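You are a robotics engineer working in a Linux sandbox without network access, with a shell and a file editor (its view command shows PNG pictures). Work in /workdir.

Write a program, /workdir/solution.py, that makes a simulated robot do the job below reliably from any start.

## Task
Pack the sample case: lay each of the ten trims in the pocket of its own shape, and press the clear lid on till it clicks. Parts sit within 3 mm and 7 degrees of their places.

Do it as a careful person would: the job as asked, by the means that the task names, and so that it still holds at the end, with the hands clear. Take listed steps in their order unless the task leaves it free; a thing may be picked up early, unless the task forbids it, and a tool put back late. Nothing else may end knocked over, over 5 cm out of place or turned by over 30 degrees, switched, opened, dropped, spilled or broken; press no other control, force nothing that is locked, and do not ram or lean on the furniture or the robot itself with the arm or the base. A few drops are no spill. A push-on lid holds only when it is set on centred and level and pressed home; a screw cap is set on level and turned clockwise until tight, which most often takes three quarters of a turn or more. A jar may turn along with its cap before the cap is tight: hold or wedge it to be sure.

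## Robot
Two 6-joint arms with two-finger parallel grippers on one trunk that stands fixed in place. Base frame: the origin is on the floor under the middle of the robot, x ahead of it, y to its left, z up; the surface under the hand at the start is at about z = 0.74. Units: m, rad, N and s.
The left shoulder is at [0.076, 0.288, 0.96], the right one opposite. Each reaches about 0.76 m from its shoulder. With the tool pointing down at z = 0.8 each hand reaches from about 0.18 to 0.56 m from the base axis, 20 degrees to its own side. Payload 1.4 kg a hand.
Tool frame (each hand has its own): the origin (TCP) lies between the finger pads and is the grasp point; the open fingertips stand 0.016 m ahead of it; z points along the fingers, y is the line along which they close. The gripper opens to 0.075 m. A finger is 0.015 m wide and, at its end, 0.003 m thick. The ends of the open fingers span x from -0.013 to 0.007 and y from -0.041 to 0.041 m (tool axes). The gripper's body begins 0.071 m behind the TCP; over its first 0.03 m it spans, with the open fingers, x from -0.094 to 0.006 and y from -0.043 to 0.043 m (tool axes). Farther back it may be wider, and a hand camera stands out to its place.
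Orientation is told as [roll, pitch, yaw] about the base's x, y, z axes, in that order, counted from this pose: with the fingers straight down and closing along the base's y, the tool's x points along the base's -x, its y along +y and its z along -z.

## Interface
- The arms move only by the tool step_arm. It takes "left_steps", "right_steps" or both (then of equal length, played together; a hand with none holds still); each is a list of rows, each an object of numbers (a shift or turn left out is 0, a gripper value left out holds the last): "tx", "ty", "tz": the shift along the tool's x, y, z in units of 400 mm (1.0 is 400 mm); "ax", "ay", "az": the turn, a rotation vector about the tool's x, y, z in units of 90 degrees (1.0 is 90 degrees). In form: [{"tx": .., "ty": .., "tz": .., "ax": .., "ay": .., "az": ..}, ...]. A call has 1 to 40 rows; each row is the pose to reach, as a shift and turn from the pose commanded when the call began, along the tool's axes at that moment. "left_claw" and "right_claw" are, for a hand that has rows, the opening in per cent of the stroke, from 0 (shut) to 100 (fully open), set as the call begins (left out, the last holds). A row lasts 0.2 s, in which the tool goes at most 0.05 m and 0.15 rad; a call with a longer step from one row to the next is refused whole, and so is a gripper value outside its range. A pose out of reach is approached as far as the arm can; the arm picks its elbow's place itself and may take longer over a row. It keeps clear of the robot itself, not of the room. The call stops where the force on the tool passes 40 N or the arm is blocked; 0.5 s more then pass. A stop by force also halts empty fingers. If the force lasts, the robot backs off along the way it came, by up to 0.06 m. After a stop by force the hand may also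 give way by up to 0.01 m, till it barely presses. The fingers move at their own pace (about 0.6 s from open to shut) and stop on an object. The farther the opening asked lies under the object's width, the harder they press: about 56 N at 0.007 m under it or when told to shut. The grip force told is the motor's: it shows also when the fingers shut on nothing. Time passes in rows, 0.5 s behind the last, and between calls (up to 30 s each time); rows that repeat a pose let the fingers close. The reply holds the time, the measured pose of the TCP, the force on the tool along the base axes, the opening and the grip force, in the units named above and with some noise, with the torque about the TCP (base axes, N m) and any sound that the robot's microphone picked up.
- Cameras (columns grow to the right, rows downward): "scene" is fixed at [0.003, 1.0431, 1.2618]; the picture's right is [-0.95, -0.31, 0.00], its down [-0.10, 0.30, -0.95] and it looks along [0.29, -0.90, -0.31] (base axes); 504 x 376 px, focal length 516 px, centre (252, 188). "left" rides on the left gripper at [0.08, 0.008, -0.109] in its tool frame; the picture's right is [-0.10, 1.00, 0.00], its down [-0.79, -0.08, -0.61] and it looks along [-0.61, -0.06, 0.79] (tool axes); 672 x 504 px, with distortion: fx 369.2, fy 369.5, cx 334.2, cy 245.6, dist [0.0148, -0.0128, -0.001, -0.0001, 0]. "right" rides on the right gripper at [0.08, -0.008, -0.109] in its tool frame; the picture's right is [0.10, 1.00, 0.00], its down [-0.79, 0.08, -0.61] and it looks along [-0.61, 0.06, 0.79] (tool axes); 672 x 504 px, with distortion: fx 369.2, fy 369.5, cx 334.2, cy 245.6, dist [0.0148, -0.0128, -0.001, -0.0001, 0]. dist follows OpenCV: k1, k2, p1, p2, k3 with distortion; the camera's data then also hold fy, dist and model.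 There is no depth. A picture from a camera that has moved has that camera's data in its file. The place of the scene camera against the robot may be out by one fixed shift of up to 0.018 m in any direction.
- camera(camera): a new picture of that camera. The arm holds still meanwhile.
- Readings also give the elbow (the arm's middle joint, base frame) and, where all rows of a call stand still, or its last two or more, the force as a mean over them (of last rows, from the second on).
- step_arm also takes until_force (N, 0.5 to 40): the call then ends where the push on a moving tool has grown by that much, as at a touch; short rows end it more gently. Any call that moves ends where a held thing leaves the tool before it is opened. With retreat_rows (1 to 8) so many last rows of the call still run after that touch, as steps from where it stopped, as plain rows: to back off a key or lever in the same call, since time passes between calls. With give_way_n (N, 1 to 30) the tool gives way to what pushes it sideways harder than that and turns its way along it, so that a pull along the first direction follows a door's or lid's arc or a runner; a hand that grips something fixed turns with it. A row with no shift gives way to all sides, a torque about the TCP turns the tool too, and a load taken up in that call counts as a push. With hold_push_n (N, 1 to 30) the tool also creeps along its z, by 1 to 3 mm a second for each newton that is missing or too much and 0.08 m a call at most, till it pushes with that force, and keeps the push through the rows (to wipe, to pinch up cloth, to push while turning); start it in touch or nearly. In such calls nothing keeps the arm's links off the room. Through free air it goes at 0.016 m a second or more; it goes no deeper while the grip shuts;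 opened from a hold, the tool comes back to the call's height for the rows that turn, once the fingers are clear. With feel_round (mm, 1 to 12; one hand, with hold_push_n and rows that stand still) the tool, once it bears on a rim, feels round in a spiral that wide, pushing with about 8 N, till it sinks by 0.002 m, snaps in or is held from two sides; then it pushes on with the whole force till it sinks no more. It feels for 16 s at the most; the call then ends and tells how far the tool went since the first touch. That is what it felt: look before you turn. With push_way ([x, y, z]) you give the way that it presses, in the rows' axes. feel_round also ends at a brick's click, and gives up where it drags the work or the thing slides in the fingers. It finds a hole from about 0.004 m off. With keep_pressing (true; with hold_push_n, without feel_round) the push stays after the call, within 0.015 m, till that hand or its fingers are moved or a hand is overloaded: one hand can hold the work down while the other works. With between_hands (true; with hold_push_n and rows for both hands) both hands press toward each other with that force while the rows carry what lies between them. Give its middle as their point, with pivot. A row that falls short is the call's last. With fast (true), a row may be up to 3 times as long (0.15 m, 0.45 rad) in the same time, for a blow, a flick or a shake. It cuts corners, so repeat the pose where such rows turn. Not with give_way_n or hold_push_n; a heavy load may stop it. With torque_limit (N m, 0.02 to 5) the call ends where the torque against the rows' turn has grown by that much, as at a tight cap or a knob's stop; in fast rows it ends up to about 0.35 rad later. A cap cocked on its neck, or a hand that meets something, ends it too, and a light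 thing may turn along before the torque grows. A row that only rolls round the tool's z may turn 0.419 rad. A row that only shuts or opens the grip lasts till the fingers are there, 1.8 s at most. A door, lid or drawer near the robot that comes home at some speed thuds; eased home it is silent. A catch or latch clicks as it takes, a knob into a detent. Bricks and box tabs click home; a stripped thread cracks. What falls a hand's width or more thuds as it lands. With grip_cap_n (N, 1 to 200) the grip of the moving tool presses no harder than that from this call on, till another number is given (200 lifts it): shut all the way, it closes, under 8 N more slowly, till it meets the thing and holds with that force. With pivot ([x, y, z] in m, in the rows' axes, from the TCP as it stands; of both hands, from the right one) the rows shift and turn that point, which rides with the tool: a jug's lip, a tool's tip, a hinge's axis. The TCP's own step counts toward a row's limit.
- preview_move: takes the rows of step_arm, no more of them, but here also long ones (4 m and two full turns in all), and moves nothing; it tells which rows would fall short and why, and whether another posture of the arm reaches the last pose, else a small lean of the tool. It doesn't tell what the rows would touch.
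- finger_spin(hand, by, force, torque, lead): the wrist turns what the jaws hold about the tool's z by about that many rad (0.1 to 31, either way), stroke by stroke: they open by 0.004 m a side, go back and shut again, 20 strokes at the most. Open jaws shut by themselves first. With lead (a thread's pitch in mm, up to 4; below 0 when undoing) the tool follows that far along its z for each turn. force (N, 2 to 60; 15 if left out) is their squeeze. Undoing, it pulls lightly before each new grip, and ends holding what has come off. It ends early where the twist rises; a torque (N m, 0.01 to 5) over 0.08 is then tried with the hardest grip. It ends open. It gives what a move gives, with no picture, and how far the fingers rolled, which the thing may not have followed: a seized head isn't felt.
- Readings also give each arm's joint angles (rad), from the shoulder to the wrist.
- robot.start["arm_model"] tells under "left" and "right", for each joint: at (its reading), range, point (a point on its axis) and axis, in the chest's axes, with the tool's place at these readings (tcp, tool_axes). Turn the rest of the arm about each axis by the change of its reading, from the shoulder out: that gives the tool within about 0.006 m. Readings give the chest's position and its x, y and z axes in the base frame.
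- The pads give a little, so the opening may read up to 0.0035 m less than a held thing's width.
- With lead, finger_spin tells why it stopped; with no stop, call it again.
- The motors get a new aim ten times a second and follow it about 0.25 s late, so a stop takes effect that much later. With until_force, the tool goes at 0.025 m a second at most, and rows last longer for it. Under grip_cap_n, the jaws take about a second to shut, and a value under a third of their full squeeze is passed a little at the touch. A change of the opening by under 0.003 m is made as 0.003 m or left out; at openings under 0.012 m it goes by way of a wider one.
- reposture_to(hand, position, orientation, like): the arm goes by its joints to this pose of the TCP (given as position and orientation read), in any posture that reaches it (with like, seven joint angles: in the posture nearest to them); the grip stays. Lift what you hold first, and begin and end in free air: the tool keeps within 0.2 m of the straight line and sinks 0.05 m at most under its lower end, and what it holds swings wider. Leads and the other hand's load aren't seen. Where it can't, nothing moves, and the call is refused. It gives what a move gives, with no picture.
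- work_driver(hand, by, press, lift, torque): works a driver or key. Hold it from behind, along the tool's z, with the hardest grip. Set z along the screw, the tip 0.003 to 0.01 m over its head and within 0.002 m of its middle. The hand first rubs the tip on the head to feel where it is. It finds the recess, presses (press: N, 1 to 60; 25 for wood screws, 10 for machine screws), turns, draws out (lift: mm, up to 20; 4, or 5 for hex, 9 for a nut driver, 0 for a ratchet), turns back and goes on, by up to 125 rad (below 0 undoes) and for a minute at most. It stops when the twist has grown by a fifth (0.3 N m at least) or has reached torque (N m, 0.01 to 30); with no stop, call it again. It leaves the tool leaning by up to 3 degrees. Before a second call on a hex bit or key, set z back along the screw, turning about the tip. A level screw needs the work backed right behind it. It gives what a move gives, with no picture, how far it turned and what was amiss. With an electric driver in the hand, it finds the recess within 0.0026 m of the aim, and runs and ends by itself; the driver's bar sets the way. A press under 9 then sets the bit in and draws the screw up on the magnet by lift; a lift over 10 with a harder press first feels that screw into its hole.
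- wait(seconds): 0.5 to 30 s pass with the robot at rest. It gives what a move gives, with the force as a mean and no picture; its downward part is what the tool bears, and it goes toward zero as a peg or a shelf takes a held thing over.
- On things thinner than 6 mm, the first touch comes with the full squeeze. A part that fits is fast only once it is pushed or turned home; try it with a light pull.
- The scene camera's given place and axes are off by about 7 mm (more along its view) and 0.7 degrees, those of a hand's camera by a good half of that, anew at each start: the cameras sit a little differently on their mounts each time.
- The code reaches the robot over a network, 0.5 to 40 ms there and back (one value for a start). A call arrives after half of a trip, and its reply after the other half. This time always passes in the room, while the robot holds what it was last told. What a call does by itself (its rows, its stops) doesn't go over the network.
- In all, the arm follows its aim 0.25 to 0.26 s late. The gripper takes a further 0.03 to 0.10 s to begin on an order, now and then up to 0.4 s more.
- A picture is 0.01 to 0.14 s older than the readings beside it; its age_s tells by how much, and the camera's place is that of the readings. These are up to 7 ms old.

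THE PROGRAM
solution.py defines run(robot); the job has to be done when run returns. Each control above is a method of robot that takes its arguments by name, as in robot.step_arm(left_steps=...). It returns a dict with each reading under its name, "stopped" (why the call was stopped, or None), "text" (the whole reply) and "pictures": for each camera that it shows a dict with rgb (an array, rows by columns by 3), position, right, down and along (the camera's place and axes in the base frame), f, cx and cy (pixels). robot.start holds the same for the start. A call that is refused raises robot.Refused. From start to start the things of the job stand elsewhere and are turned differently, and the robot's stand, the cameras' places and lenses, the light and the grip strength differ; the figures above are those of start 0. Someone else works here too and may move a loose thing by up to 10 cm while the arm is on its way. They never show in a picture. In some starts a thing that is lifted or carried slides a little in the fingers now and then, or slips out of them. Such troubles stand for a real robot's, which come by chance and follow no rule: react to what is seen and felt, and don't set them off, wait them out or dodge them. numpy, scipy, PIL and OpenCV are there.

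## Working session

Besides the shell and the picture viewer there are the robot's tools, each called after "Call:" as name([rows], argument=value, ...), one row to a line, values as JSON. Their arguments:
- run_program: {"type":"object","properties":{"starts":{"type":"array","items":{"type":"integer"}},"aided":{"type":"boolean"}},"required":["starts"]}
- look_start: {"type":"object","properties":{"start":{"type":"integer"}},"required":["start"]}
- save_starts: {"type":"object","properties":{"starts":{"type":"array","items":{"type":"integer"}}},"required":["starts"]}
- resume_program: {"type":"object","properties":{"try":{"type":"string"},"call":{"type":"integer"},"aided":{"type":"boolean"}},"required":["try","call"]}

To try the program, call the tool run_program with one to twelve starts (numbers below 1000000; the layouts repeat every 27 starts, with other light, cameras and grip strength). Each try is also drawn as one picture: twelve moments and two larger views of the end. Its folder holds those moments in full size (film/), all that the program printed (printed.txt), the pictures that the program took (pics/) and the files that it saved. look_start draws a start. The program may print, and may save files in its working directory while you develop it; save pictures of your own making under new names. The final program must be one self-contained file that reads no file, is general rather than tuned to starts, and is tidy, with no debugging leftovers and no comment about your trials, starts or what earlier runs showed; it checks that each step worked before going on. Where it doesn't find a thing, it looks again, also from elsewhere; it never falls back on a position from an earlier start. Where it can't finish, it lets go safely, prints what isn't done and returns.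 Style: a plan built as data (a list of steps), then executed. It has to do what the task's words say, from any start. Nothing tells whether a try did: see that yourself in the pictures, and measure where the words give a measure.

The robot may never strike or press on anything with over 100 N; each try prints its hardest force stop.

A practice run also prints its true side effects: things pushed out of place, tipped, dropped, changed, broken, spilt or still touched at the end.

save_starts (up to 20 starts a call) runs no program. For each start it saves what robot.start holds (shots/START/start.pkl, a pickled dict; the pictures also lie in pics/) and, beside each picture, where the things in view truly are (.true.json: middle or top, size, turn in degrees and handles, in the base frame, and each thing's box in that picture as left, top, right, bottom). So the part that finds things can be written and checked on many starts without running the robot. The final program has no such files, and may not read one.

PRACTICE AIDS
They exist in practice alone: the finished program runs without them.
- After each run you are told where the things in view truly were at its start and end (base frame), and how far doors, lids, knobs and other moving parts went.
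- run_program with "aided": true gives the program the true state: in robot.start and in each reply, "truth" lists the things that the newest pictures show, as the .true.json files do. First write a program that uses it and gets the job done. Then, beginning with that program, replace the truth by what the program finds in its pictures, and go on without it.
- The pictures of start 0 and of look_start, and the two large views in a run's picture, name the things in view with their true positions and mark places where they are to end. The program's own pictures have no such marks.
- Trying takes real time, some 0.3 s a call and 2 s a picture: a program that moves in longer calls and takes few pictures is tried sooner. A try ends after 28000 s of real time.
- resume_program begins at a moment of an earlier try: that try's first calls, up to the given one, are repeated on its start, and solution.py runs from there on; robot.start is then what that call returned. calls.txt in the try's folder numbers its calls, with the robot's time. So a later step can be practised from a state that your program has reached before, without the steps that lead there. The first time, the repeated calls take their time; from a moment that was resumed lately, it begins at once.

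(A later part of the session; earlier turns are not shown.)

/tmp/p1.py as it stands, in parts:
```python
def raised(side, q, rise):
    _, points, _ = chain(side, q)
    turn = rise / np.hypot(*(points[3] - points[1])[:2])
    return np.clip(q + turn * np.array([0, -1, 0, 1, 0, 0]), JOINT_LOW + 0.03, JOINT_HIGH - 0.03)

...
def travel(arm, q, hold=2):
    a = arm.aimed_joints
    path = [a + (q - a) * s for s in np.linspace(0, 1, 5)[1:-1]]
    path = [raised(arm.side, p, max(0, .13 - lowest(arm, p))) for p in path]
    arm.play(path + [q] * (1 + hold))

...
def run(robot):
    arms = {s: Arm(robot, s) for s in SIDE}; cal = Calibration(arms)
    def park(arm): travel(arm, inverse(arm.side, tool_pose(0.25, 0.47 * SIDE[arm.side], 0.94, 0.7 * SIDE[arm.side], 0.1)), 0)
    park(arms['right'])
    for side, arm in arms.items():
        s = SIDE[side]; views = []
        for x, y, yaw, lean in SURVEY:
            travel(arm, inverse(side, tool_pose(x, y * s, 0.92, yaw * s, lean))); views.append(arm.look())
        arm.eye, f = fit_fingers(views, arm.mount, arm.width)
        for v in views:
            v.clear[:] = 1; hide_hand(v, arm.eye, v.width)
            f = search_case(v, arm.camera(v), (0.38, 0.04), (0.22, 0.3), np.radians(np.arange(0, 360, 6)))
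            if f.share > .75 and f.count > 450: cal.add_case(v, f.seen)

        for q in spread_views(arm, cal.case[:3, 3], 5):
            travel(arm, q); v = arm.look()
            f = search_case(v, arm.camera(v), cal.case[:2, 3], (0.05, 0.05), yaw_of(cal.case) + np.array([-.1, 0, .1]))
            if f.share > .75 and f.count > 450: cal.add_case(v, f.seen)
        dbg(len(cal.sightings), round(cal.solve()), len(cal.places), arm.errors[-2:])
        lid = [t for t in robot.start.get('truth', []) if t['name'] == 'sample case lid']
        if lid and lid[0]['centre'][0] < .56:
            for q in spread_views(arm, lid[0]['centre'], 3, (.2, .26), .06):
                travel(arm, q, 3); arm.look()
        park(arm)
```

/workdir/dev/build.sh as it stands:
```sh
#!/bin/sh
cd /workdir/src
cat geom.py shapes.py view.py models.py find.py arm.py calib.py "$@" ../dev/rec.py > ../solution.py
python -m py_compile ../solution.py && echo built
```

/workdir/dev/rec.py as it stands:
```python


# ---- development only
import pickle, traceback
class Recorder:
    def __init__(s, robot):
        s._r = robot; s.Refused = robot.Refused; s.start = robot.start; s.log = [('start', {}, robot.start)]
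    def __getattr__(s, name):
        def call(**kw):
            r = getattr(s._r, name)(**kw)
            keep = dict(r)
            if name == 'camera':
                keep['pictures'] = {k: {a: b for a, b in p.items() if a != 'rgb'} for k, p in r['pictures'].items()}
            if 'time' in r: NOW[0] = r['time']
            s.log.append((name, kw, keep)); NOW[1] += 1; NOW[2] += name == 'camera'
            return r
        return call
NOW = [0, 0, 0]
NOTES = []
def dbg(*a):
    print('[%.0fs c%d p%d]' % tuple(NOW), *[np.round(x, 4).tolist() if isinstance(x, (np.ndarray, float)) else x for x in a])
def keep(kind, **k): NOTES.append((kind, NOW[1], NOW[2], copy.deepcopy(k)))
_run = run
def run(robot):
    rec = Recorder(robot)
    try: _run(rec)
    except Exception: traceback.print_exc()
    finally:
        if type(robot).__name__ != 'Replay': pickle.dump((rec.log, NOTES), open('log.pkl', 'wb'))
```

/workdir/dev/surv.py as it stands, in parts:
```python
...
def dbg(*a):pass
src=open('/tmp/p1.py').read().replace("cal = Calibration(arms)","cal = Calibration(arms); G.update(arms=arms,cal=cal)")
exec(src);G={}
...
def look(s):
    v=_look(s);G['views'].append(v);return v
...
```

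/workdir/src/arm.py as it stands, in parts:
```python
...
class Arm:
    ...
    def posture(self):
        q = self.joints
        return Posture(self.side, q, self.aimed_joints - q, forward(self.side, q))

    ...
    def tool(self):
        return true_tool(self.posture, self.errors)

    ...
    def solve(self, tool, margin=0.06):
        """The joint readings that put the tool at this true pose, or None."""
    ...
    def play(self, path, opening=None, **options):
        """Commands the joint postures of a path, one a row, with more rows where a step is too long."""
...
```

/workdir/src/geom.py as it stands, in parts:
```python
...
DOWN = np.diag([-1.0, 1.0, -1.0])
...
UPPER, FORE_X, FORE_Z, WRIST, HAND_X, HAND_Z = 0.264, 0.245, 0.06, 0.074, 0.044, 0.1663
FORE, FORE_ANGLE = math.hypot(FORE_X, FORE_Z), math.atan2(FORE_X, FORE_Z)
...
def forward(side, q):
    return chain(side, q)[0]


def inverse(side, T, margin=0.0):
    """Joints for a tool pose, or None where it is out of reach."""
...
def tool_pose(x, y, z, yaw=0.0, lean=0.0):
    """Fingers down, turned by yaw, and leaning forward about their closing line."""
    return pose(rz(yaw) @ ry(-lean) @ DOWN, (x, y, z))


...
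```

```bash
cd /workdir && python - <<'E'
s=open('/tmp/p1.py').read()
a=s.index("        lid = [t for");b=s.index("        park(arm)\n",a)
new='''        e = arm.errors
        if abs(e[3]) > .045:
            c = cal.case; turn = math.atan2(c[1, 3] - .3 * s, c[0, 3] + .08 - .06)
            for bend in (1.1, .9, .75, .65, .55, .45, .35, .25, .15, .06):
                q3 = bend - FORE_ANGLE; q2 = math.pi / 2 - .2 - math.atan2(FORE * math.sin(bend), UPPER + FORE * math.cos(bend))
                travel(arm, np.array([turn, q2, q3, -.35 - q2 - q3, 0, 0]), 4); arm.look()
            q = arm.solve(tool_pose(.30, .21 * s, .80, 0, 0.1))
            if side == 'left':
                travel(arm, q); arm.play([q], opening=0)
                try: arm.play([arm.solve(tool_pose(.30, .21 * s, z, 0, 0.1)) for z in np.arange(.79, .72, -.01)], until_force=15)
                except Halted as h: dbg('halted', h, arm.tool[:3, 3], arm.reply['left_contact_force'], arm.reply['left_position'])
                dbg(robot.preview_move(left_steps=[{}, {'tx': -2.0}])['text'][:500])
                for k in range(2):
                    r = robot.step_arm(left_steps=[{}] * 3); dbg(r['left_position'], r['left_contact_force'])
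                arm.play([raised(side, arm.aimed_joints, .06)] * 3); dbg(arm.posture.lag)
                T = forward(side, raised(side, arm.aimed_joints, .03))
                r = robot.reposture_to(hand=side, position=T[:3, 3].tolist(), orientation=Rotation.from_matrix(T[:3, :3] @ DOWN).as_euler('xyz').tolist()); dbg(r['text'][:120], r['time'])
                arm.reply, arm.aim, arm.aimed_joints = r, T, inverse(side, T); dbg(arm.posture.lag)
                for d in (.06, -.06): arm.play([arm.aimed_joints + d * np.array([1, -1, -1, -1, 1, 1])] * 4); dbg(arm.posture.lag)
'''
open('/tmp/p2.py','w').write(s[:a]+new+s[b:])
E
dev/build.sh /tmp/p2.py
```

```text
built
```

Call:
run_program(starts=[0,4], aided=true)

```text
start 0: the program ran to its end; ended at 66 s after 44 calls; force stops 1, the hardest at 40 N; side effects: sample lid is still touched; picture: runs/011_start0/film.png
truly, at the start (base frame, m): sample case middle [0.33, -0.01, 0.75], turned -90.0 degrees; strap buckle middle [0.515, 0.177, 0.746], turned 119.0 degrees; round ring middle [0.385, -0.207, 0.745], turned 162.0 degrees; wedge cord lock middle [0.29, -0.184, 0.746], turned 99.0 degrees; strap slider middle [0.602, 0.2, 0.745], turned -86.0 degrees; triangle ring middle [0.314, -0.24, 0.745], turned -133.0 degrees; oval cord lock middle [0.587, 0.124, 0.746], turned 111.0 degrees; strap hook middle [0.495, -0.252, 0.745], turned 153.0 degrees; half-round ring middle [0.634, -0.012, 0.745], turned -41.0 degrees; ladder lock middle [0.616, -0.229, 0.745], turned -61.0 degrees; bell cord end middle [0.219, 0.065, 0.747], turned -86.0 degrees; sample case lid middle [0.484, -0.016, 0.764], turned -90.0 degrees; drum hood middle [0.285, -0.337, 0.75], turned -90.0 degrees; baffle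 ring middle [0.38, -0.36, 0.749], turned -90.0 degrees; separator drum middle [0.471, -0.358, 0.776], turned -140.0 degrees; blue toggle button middle [0.324, 0.301, 0.759], turned -90.0 degrees
truly, at the end (base frame, m): sample case middle [0.33, -0.01, 0.75], turned -90.0 degrees; strap buckle middle [0.515, 0.177, 0.746], turned 119.0 degrees; round ring middle [0.385, -0.207, 0.745], turned 162.0 degrees; wedge cord lock middle [0.29, -0.184, 0.746], turned 99.0 degrees; strap slider middle [0.602, 0.2, 0.745], turned -86.0 degrees; triangle ring middle [0.314, -0.24, 0.745], turned -133.0 degrees; oval cord lock middle [0.587, 0.124, 0.746], turned 111.0 degrees; strap hook middle [0.495, -0.252, 0.745], turned 153.0 degrees; half-round ring middle [0.634, -0.012, 0.745], turned -41.0 degrees; ladder lock middle [0.616, -0.229, 0.745], turned -61.0 degrees; bell cord end middle [0.219, 0.065, 0.747], turned -86.0 degrees; sample case lid middle [0.484, -0.016, 0.764], turned -90.0 degrees; rotor middle [0.258, -0.501, 0.747], turned -70.0 degrees; floor disc middle [0.252, -0.423, 0.745], turned -90.0 degrees; small thumb nut middle [0.258, -0.565, 0.747], turned -90.0 degrees; drum hood middle [0.285, -0.337, 0.75], turned -90.0 degrees
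[39s c27 p13] 8 20 1 [-0.0041, -0.0142]
Traceback (most recent call last):
  File "solution.py", line 934, in run
    try: _run(rec)
         ~~~~^^^^^
  File "solution.py", line 894, in run
    travel(arm, np.array([turn, q2, q3, -.35 - q2 - q3, 0, 0]), 4); arm.look()
    ~~~~~~^^^^^^^^^^^^^^^^^^^^^^^^^^^^^^^^^^^^^^^^^^^^^^^^^^^^^^^^
  File "solution.py", line 846, in travel
    arm.play(path + [q] * (1 + hold))
    ~~~~~~~~^^^^^^^^^^^^^^^^^^^^^^^^^
  File "solution.py", line 734, in play
    self.send(postures[first:first + MOST_ROWS], options)
    ~~~~~~~~~^^^^^^^^^^^^^^^^^^^^^^^^^^^^^^^^^^^^^^^^^^^^
  File "solution.py", line 746, in send
    raise Halted(self.reply["stopped"])
<run_path>.Halted: stopped in row 10 (left hand): the force on the tool passed its limit at 40 N (the readings are from after the stop); the commanded pose is now the measured one

start 4: the program ran to its end; ended at 108 s after 75 calls; force stops 0; side effects: none; picture: runs/011_start4/film.png
truly, at the start (base frame, m): sample case middle [0.356, 0.076, 0.75], turned -76.0 degrees; strap buckle middle [0.324, 0.28, 0.746], turned -158.0 degrees; round ring middle [0.36, -0.168, 0.745], turned -90.0 degrees; wedge cord lock middle [0.67, 0.014, 0.746], turned 155.0 degrees; strap slider middle [0.519, 0.148, 0.745], turned -73.0 degrees; triangle ring middle [0.457, -0.117, 0.745], turned 91.0 degrees; oval cord lock middle [0.26, 0.311, 0.746], turned 102.0 degrees; strap hook middle [0.31, -0.167, 0.745], turned -179.0 degrees; half-round ring middle [0.578, 0.222, 0.745], turned 172.0 degrees; ladder lock middle [0.631, -0.198, 0.745], turned 79.0 degrees; bell cord end middle [0.571, 0.128, 0.747], turned -115.0 degrees; sample case lid middle [0.559, -0.031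, 0.764], turned -90.0 degrees; red toggle button middle [0.326, 0.351, 0.759], turned -90.0 degrees; blue toggle button middle [0.374, 0.351, 0.759], turned -90.0 degrees; rotor middle [0.308, -0.451, 0.747], turned -70.0 degrees; small thumb nut middle [0.308, -0.515, 0.747], turned -90.0 degrees
truly, at the end (base frame, m): sample case middle [0.356, 0.076, 0.75], turned -76.0 degrees; strap buckle middle [0.324, 0.28, 0.746], turned -158.0 degrees; round ring middle [0.36, -0.168, 0.745], turned -90.0 degrees; wedge cord lock middle [0.67, 0.014, 0.746], turned 155.0 degrees; strap slider middle [0.519, 0.148, 0.745], turned -73.0 degrees; triangle ring middle [0.457, -0.117, 0.745], turned 91.0 degrees; oval cord lock middle [0.26, 0.311, 0.746], turned 102.0 degrees; strap hook middle [0.31, -0.167, 0.745], turned -179.0 degrees; half-round ring middle [0.578, 0.222, 0.745], turned 172.0 degrees; ladder lock middle [0.631, -0.198, 0.745], turned 79.0 degrees; bell cord end middle [0.571, 0.128, 0.747], turned -115.0 degrees; sample case lid middle [0.559, -0.031, 0.764], turned -90.0 degrees; small thumb nut middle [0.308, -0.515, 0.747], turned -90.0 degrees; rotor middle [0.308, -0.451, 0.747], turned -70.0 degrees; green toggle button middle [0.326, 0.399, 0.759], turned -90.0 degrees; spring holder middle [0.33, 0.54, 0.744], turned -90.0 degrees
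[37s c27 p13] 8 18 1 [0.0019, -0.0057]
[73s c54 p26] 15 38 1 [-0.0054, -0.0133]
```

```bash
cd /workdir && ls -la . src dev out runs | head -120 && wc -l src/*.py
```

```text
.:
total 88
drwxr-xr-x 10 agent agent  4096 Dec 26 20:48 .
drwxr-xr-x 22 root  root   4096 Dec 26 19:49 ..
drwxr-xr-x  2 agent agent  4096 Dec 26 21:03 __pycache__
drwxr-xr-x  2 agent agent  4096 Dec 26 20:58 dev
drwxr-xr-x  2 agent agent  4096 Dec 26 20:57 out
drwxr-xr-x  2 agent agent  4096 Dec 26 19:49 pics
drwxr-xr-x 23 agent agent  4096 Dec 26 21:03 runs
drwxr-xr-x 29 agent agent  4096 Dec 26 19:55 shots
-rw-r--r--  1 agent agent 40969 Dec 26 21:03 solution.py
drwxr-xr-x  2 agent agent  4096 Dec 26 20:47 src
drwxr-xr-x  3 agent agent  4096 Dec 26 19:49 start0

dev:
total 80
drwxr-xr-x  2 agent agent 4096 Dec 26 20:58 .
drwxr-xr-x 10 agent agent 4096 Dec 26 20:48 ..
-rw-r--r--  1 agent agent 4861 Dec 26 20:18 ba.py
-rw-r--r--  1 agent agent 2922 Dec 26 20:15 boot.py
-rwxr-xr-x  1 agent agent  176 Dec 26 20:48 build.sh
-rw-r--r--  1 agent agent 2765 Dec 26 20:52 common.py
-rw-r--r--  1 agent agent 1325 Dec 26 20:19 dims.py
-rw-r--r--  1 agent agent 3513 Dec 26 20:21 dims2.py
-rw-r--r--  1 agent agent 2548 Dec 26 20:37 fing.py
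-rw-r--r--  1 agent agent 2132 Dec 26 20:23 fitsh.py
-rw-r--r--  1 agent agent 2400 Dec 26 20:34 kincal.py
-rw-r--r--  1 agent agent 1762 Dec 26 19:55 layouts.py
-rw-r--r--  1 agent agent  629 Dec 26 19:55 mont.py
-rw-r--r--  1 agent agent 1032 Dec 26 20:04 plot.py
-rw-r--r--  1 agent agent 1118 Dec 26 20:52 rec.py
-rw-r--r--  1 agent agent  893 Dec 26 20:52 surv.py
-rw-r--r--  1 agent agent 1342 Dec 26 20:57 t.py
-rw-r--r--  1 agent agent 2666 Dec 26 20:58 t2.py
-rw-r--r--  1 agent agent  802 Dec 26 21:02 t3.py

out:
total 315936
drwxr-xr-x  2 agent agent     4096 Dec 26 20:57 .
drwxr-xr-x 10 agent agent     4096 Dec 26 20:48 ..
-rw-r--r--  1 agent agent    99343 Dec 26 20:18 ba.pkl
-rw-r--r--  1 agent agent    99343 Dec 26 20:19 ba2.pkl
-rw-r--r--  1 agent agent    92272 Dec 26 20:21 ba3.pkl
-rw-r--r--  1 agent agent    30032 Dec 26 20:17 boot.pkl
-rw-r--r--  1 agent agent   115716 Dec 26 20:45 cal.pkl
-rw-r--r--  1 agent agent  2551108 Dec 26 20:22 floor.png
-rw-r--r--  1 agent agent   126734 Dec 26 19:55 layouts.png
-rw-r--r--  1 agent agent   500442 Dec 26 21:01 m.png
-rw-r--r--  1 agent agent  1250360 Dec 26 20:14 m2.png
-rw-r--r--  1 agent agent     3727 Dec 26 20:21 rims.pkl
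-rw-r--r--  1 agent agent 43384368 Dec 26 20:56 surv_010_start0.pkl
-rw-r--r--  1 agent agent 35250839 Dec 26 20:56 surv_010_start11.pkl
-rw-r--r--  1 agent agent 42028414 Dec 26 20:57 surv_010_start16.pkl
-rw-r--r--  1 agent agent 40673204 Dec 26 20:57 surv_010_start22.pkl
-rw-r--r--  1 agent agent 35250966 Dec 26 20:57 surv_010_start24.pkl
-rw-r--r--  1 agent agent 43384316 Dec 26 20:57 surv_010_start4.pkl
-rw-r--r--  1 agent agent 43384289 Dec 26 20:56 surv_010_start6.pkl
-rw-r--r--  1 agent agent 35250657 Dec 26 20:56 surv_010_start7.pkl

runs:
total 92
drwxr-xr-x 23 agent agent 4096 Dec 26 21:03 .
drwxr-xr-x 10 agent agent 4096 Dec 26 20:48 ..
drwxr-xr-x  3 agent agent 4096 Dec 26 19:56 003_start7
drwxr-xr-x  4 agent agent 4096 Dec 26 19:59 004_start0
drwxr-xr-x  4 agent agent 4096 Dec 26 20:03 005_start0
drwxr-xr-x  4 agent agent 4096 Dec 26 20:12 006_start0
drwxr-xr-x  4 agent agent 4096 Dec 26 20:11 006_start6
drwxr-xr-x  4 agent agent 4096 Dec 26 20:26 007_start0
drwxr-xr-x  4 agent agent 4096 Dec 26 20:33 008_start0
drwxr-xr-x  4 agent agent 4096 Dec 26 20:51 009_start0
drwxr-xr-x  4 agent agent 4096 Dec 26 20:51 009_start11
drwxr-xr-x  4 agent agent 4096 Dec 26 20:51 009_start6
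drwxr-xr-x  4 agent agent 4096 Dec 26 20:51 009_start7
drwxr-xr-x  4 agent agent 4096 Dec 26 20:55 010_start0
drwxr-xr-x  4 agent agent 4096 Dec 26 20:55 010_start11
drwxr-xr-x  4 agent agent 4096 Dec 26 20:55 010_start16
drwxr-xr-x  4 agent agent 4096 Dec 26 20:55 010_start22
drwxr-xr-x  4 agent agent 4096 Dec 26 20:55 010_start24
drwxr-xr-x  4 agent agent 4096 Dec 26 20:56 010_start4
drwxr-xr-x  4 agent agent 4096 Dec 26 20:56 010_start6
drwxr-xr-x  4 agent agent 4096 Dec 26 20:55 010_start7
drwxr-xr-x  4 agent agent 4096 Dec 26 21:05 011_start0
drwxr-xr-x  4 agent agent 4096 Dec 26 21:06 011_start4

src:
total 56
drwxr-xr-x  2 agent agent 4096 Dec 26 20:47 .
drwxr-xr-x 10 agent agent 4096 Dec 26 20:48 ..
-rw-r--r--  1 agent agent 5788 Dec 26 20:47 arm.py
-rw-r--r--  1 agent agent 3828 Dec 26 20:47 calib.py
-rw-r--r--  1 agent agent 2221 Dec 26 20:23 exp_base.py
-rw-r--r--  1 agent agent 2497 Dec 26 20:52 find.py
-rw-r--r--  1 agent agent 4593 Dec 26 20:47 geom.py
-rw-r--r--  1 agent agent 7546 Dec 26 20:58 models.py
-rw-r--r--  1 agent agent 3776 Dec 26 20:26 shapes.py
-rw-r--r--  1 agent agent 7119 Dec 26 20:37 view.py
  140 src/arm.py
   76 src/calib.py
   49 src/exp_base.py
   53 src/find.py
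  161 src/geom.py
  170 src/models.py
   82 src/shapes.py
  151 src/view.py
  882 total
```

```bash
cd /workdir && cat src/geom.py src/shapes.py
```

```text
import copy
import itertools
import math
import time
from dataclasses import dataclass, field

import cv2
import numpy as np
from scipy.spatial.transform import Rotation

# ---------------------------------------------------------------- geometry

DOWN = np.diag([-1.0, 1.0, -1.0])


def rot(v):
    return cv2.Rodrigues(np.asarray(v, float).reshape(3, 1))[0]


def rotvec(R):
    return Rotation.from_matrix(R).as_rotvec()


def rx(a):
    c, s = math.cos(a), math.sin(a)
    return np.array([[1, 0, 0], [0, c, -s], [0, s, c]])


def ry(a):
    c, s = math.cos(a), math.sin(a)
    return np.array([[c, 0, s], [0, 1, 0], [-s, 0, c]])


def rz(a):
    c, s = math.cos(a), math.sin(a)
    return np.array([[c, -s, 0], [s, c, 0], [0, 0, 1]])


def pose(R=None, p=(0, 0, 0)):
    T = np.eye(4)
    if R is not None:
        T[:3, :3] = R
    T[:3, 3] = p
    return T


def shift(x=0.0, y=0.0, z=0.0):
    return pose(None, (x, y, z))


def inv(T):
    return pose(T[:3, :3].T, -T[:3, :3].T @ T[:3, 3])


def apply(T, P):
    return np.asarray(P) @ T[:3, :3].T + T[:3, 3]


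def twist(v):
    """Pose from a shift and a rotation vector."""
    return pose(rot(v[3:6]), v[:3])


def untwist(T):
    return np.r_[T[:3, 3], rotvec(T[:3, :3])]


def wrap(a):
    return (a + math.pi) % (2 * math.pi) - math.pi


def yaw_of(T):
    return math.atan2(T[1, 0], T[0, 0])


def tilt_of(T):
    return math.acos(min(1.0, abs(T[2, 2])))


def flat(x, y, z, yaw):
    return pose(rz(yaw), (x, y, z))


def blend(A, B, s):
    turn = rotvec(A[:3, :3].T @ B[:3, :3])
    return pose(A[:3, :3] @ rot(turn * s), A[:3, 3] + s * (B[:3, 3] - A[:3, 3]))


# -------------------------------------------------------------- kinematics
# Joint vector: base turn, shoulder, elbow, wrist pitch, wrist swing, roll;
# all zero with the upper arm upright, the forearm level and the tool down.

SIDE = {"left": 1.0, "right": -1.0}
BASE_X, BASE_Y, SHOULDER_R, SHOULDER_Z = 0.06, 0.3, 0.02, 0.96
UPPER, FORE_X, FORE_Z, WRIST, HAND_X, HAND_Z = 0.264, 0.245, 0.06, 0.074, 0.044, 0.1663
FORE, FORE_ANGLE = math.hypot(FORE_X, FORE_Z), math.atan2(FORE_X, FORE_Z)
LEAST_BEND = 0.16
JOINT_LOW = np.array([-2.5, -1.536, -1.536, -3.107, -1.536, -2.059])
JOINT_HIGH = np.array([2.5, 2.059, 1.483, -0.035, 1.536, 2.059])


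def joints_from_reading(side, angles):
    q, s, h = angles, SIDE[side], math.pi / 2
    return np.array([-s * q[0], q[1], q[3] - h, q[4] - h, s * (q[5] - h), s * q[6]])


def chain(side, q):
    """Tool pose, and a point on each joint's axis with that axis."""
    R1 = rz(q[0])
    p1 = np.array([BASE_X, BASE_Y * SIDE[side], SHOULDER_Z])
    p2 = p1 + R1[:, 0] * SHOULDER_R
    p3 = p2 + (R1 @ ry(q[1]))[:, 2] * UPPER
    p4 = p3 + R1 @ ry(q[1] + q[2]) @ (FORE_X, 0, FORE_Z)
    R4 = R1 @ ry(q[1] + q[2] + q[3])
    p5 = p4 - R4[:, 2] * WRIST
    R5 = R4 @ rx(q[4])
    R = R5 @ rz(q[5]) @ DOWN
    axes = np.array([R1[:, 2], R1[:, 1], R1[:, 1], R1[:, 1], R4[:, 0], R5[:, 2]])
    return pose(R, p5 + R @ (HAND_X, 0, HAND_Z)), np.array([p1, p2, p3, p4, p5, p5]), axes


def forward(side, q):
    return chain(side, q)[0]


def inverse(side, T, margin=0.0):
    """Joints for a tool pose, or None where it is out of reach."""
    w = T[:3, 3] - T[:3, :3] @ (HAND_X, 0, HAND_Z) - (BASE_X, BASE_Y * SIDE[side], SHOULDER_Z)
    turn = math.atan2(w[1], w[0])
    M = rz(-turn) @ T[:3, :3] @ DOWN
    pitch = math.atan2(M[0, 2], M[2, 2])
    swing = -math.asin(max(-1.0, min(1.0, M[1, 2])))
    roll = math.atan2(M[1, 0], M[1, 1])
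    r = math.hypot(w[0], w[1]) - SHOULDER_R + WRIST * math.sin(pitch)
    z = w[2] + WRIST * math.cos(pitch)
    c = (r * r + z * z - UPPER ** 2 - FORE ** 2) / (2 * UPPER * FORE)
    if abs(c) > 1:
        return None
    bend = math.acos(c)
    shoulder = math.atan2(r, z) - math.atan2(FORE * math.sin(bend), UPPER + FORE * math.cos(bend))
    elbow = bend - FORE_ANGLE
    q = np.array([turn, shoulder, elbow, pitch - shoulder - elbow, swing, roll])
    if np.any(q < JOINT_LOW + margin) or np.any(q > JOINT_HIGH - margin):
        return None
    return q


def tool_pose(x, y, z, yaw=0.0, lean=0.0):
    """Fingers down, turned by yaw, and leaning forward about their closing line."""
    return pose(rz(yaw) @ ry(-lean) @ DOWN, (x, y, z))


def read_pose(reply, side):
    R = Rotation.from_euler("xyz", reply[side + "_orientation"]).as_matrix() @ DOWN
    return pose(R, reply[side + "_position"])


def camera_pose(picture):
    R = np.array([picture["right"], picture["down"], picture["along"]], float).T
    u, _, vt = np.linalg.svd(R)
    return pose(u @ vt, picture["position"])

# ------------------------------------------------------- the things' shapes
# Outlines are in millimetres and run anticlockwise.


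def rounded(corners, radius):
    corners = np.array(corners, float)
    points = []
    for i, (b, r) in enumerate(zip(corners, np.broadcast_to(radius, len(corners)))):
        u, v = corners[i - 1] - b, corners[(i + 1) % len(corners)] - b
        u, v = u / np.linalg.norm(u), v / np.linalg.norm(v)
        half = math.acos(u @ v) / 2
        centre = b + (u + v) / np.linalg.norm(u + v) * r / math.sin(half)
        spoke = b + u * r / math.tan(half) - centre
        sweep = math.pi - 2 * half
        points += [centre + rz(a)[:2, :2] @ spoke for a in np.linspace(0, sweep, 2 + int(sweep / 0.45))]
    return np.array(points)


def mirrored(right_half, radius):
    return rounded(list(right_half) + [(-x, y) for x, y in right_half[::-1] if x], radius)


def slot(x, y, w, h, radius=0.8):
    return mirrored([(w / 2, -h / 2), (w / 2, h / 2)], radius) + (x, y)


def arc(x, y, r, start, end, n):
    a = np.radians(np.linspace(start, end, n))
    return np.c_[x + r * np.cos(a), y + r * np.sin(a)]


def ellipse(x, y, w, h):
    return arc(0, 0, 0.5, 0, 350, 36) * (w, h) + (x, y)


def arch(r, foot, corner):
    return np.r_[arc(0, -3, r, 0, 180, 19), arc(corner - r, foot + corner, corner, 180, 270, 5),
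                 arc(r - corner, foot + corner, corner, 270, 360, 5)]


def hook_outline():
    return np.r_[arc(0, 13, 10, -66.4, 246.4, 31), [(-4, -12)], arc(-14, -14, 2, 90, 180, 5),
                 arc(-14, -22, 2, 180, 270, 5), arc(14, -22, 2, 270, 360, 5), arc(14, -14, 2, 0, 90, 5), [(4, -12)]]


@dataclass
class Trim:
    name: str
    pocket: tuple       # its place on the insert, mm
    height: float       # m
    colour: tuple
    outline: np.ndarray
    holes: list
    grips: tuple        # (direction of the closing line in degrees, point on it in mm)
    symmetry: int = 1


TRIMS = [
    Trim("strap buckle", (-100, 31), 0.012, (45, 45, 48),
         mirrored([(15, -24), (17, -8), (17, 6), (12, 24)], 2),
         [slot(0, -18.5, 23, 4), slot(0, 18.5, 18, 4), slot(11.25, -0.5, 4.5, 13, 1.5), slot(-11.25, -0.5, 4.5, 13, 1.5)],
         ((0, (0, -1)), (90, (0, 0)))),
    Trim("round ring", (-50, 31), 0.010, (50, 150, 140), ellipse(0, 0, 34, 34), [ellipse(0, 0, 22, 22)],
         ((0, (0, 0)),), 36),
    Trim("wedge cord lock", (0, 31), 0.013, (55, 90, 170), mirrored([(13.5, -18), (7, 18)], 3),
         [ellipse(0, -6, 10, 10), slot(0, 9, 5, 8)], ((90, (0, 0)), (0, (0, -3)))),
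    Trim("strap slider", (50, 31), 0.010, (225, 220, 215), slot(0, 0, 33, 24, 3), [slot(0, 5, 25, 6), slot(0, -5, 25, 6)],
         ((90, (0, 0)), (0, (0, 0))), 2),
    Trim("triangle ring", (100, 31), 0.010, (215, 170, 50), mirrored([(20, -14), (0, 22)], 4.5),
         [mirrored([(11.55, -9), (0, 11.8)], 1.5)], ((90, (0, 1.6)), (29, (-3.1, -3.6)), (151, (3.1, -3.6)))),
    Trim("oval cord lock", (-100, -31), 0.013, (200, 60, 55), ellipse(0, 0, 32, 19),
         [ellipse(6.5, 0, 6.5, 6.5), ellipse(-6.5, 0, 6.5, 6.5)], ((90, (0, 0)), (0, (0, 0))), 2),
    Trim("strap hook", (-50, -31), 0.010, (135, 70, 165), hook_outline(), [slot(0, -18, 25, 5), ellipse(0, 13, 11, 11)],
         ((90, (0, -0.5)), (0, (0, -1)))),
    Trim("half-round ring", (0, -31), 0.010, (225, 115, 45), arch(17, -14, 2), [arch(12, -9, 1.5)],
         ((90, (0, 0)), (0, (0, -6)))),
    Trim("ladder lock", (50, -31), 0.010, (140, 140, 145), mirrored([(16.5, -19), (16.5, 12), (8, 21)], 2),
         [slot(0, y, 25, 5) for y in (-12.5, -3.5, 5.5)], ((0, (0, 0)), (90, (0, 1)))),
    Trim("bell cord end", (100, -31), 0.014, (70, 150, 80), mirrored([(10, -12), (9, 2), (4.5, 12)], 2),
         [ellipse(0, 5, 5, 5)], ((0, (0, -4)), (90, (0, 0)))),
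]
```

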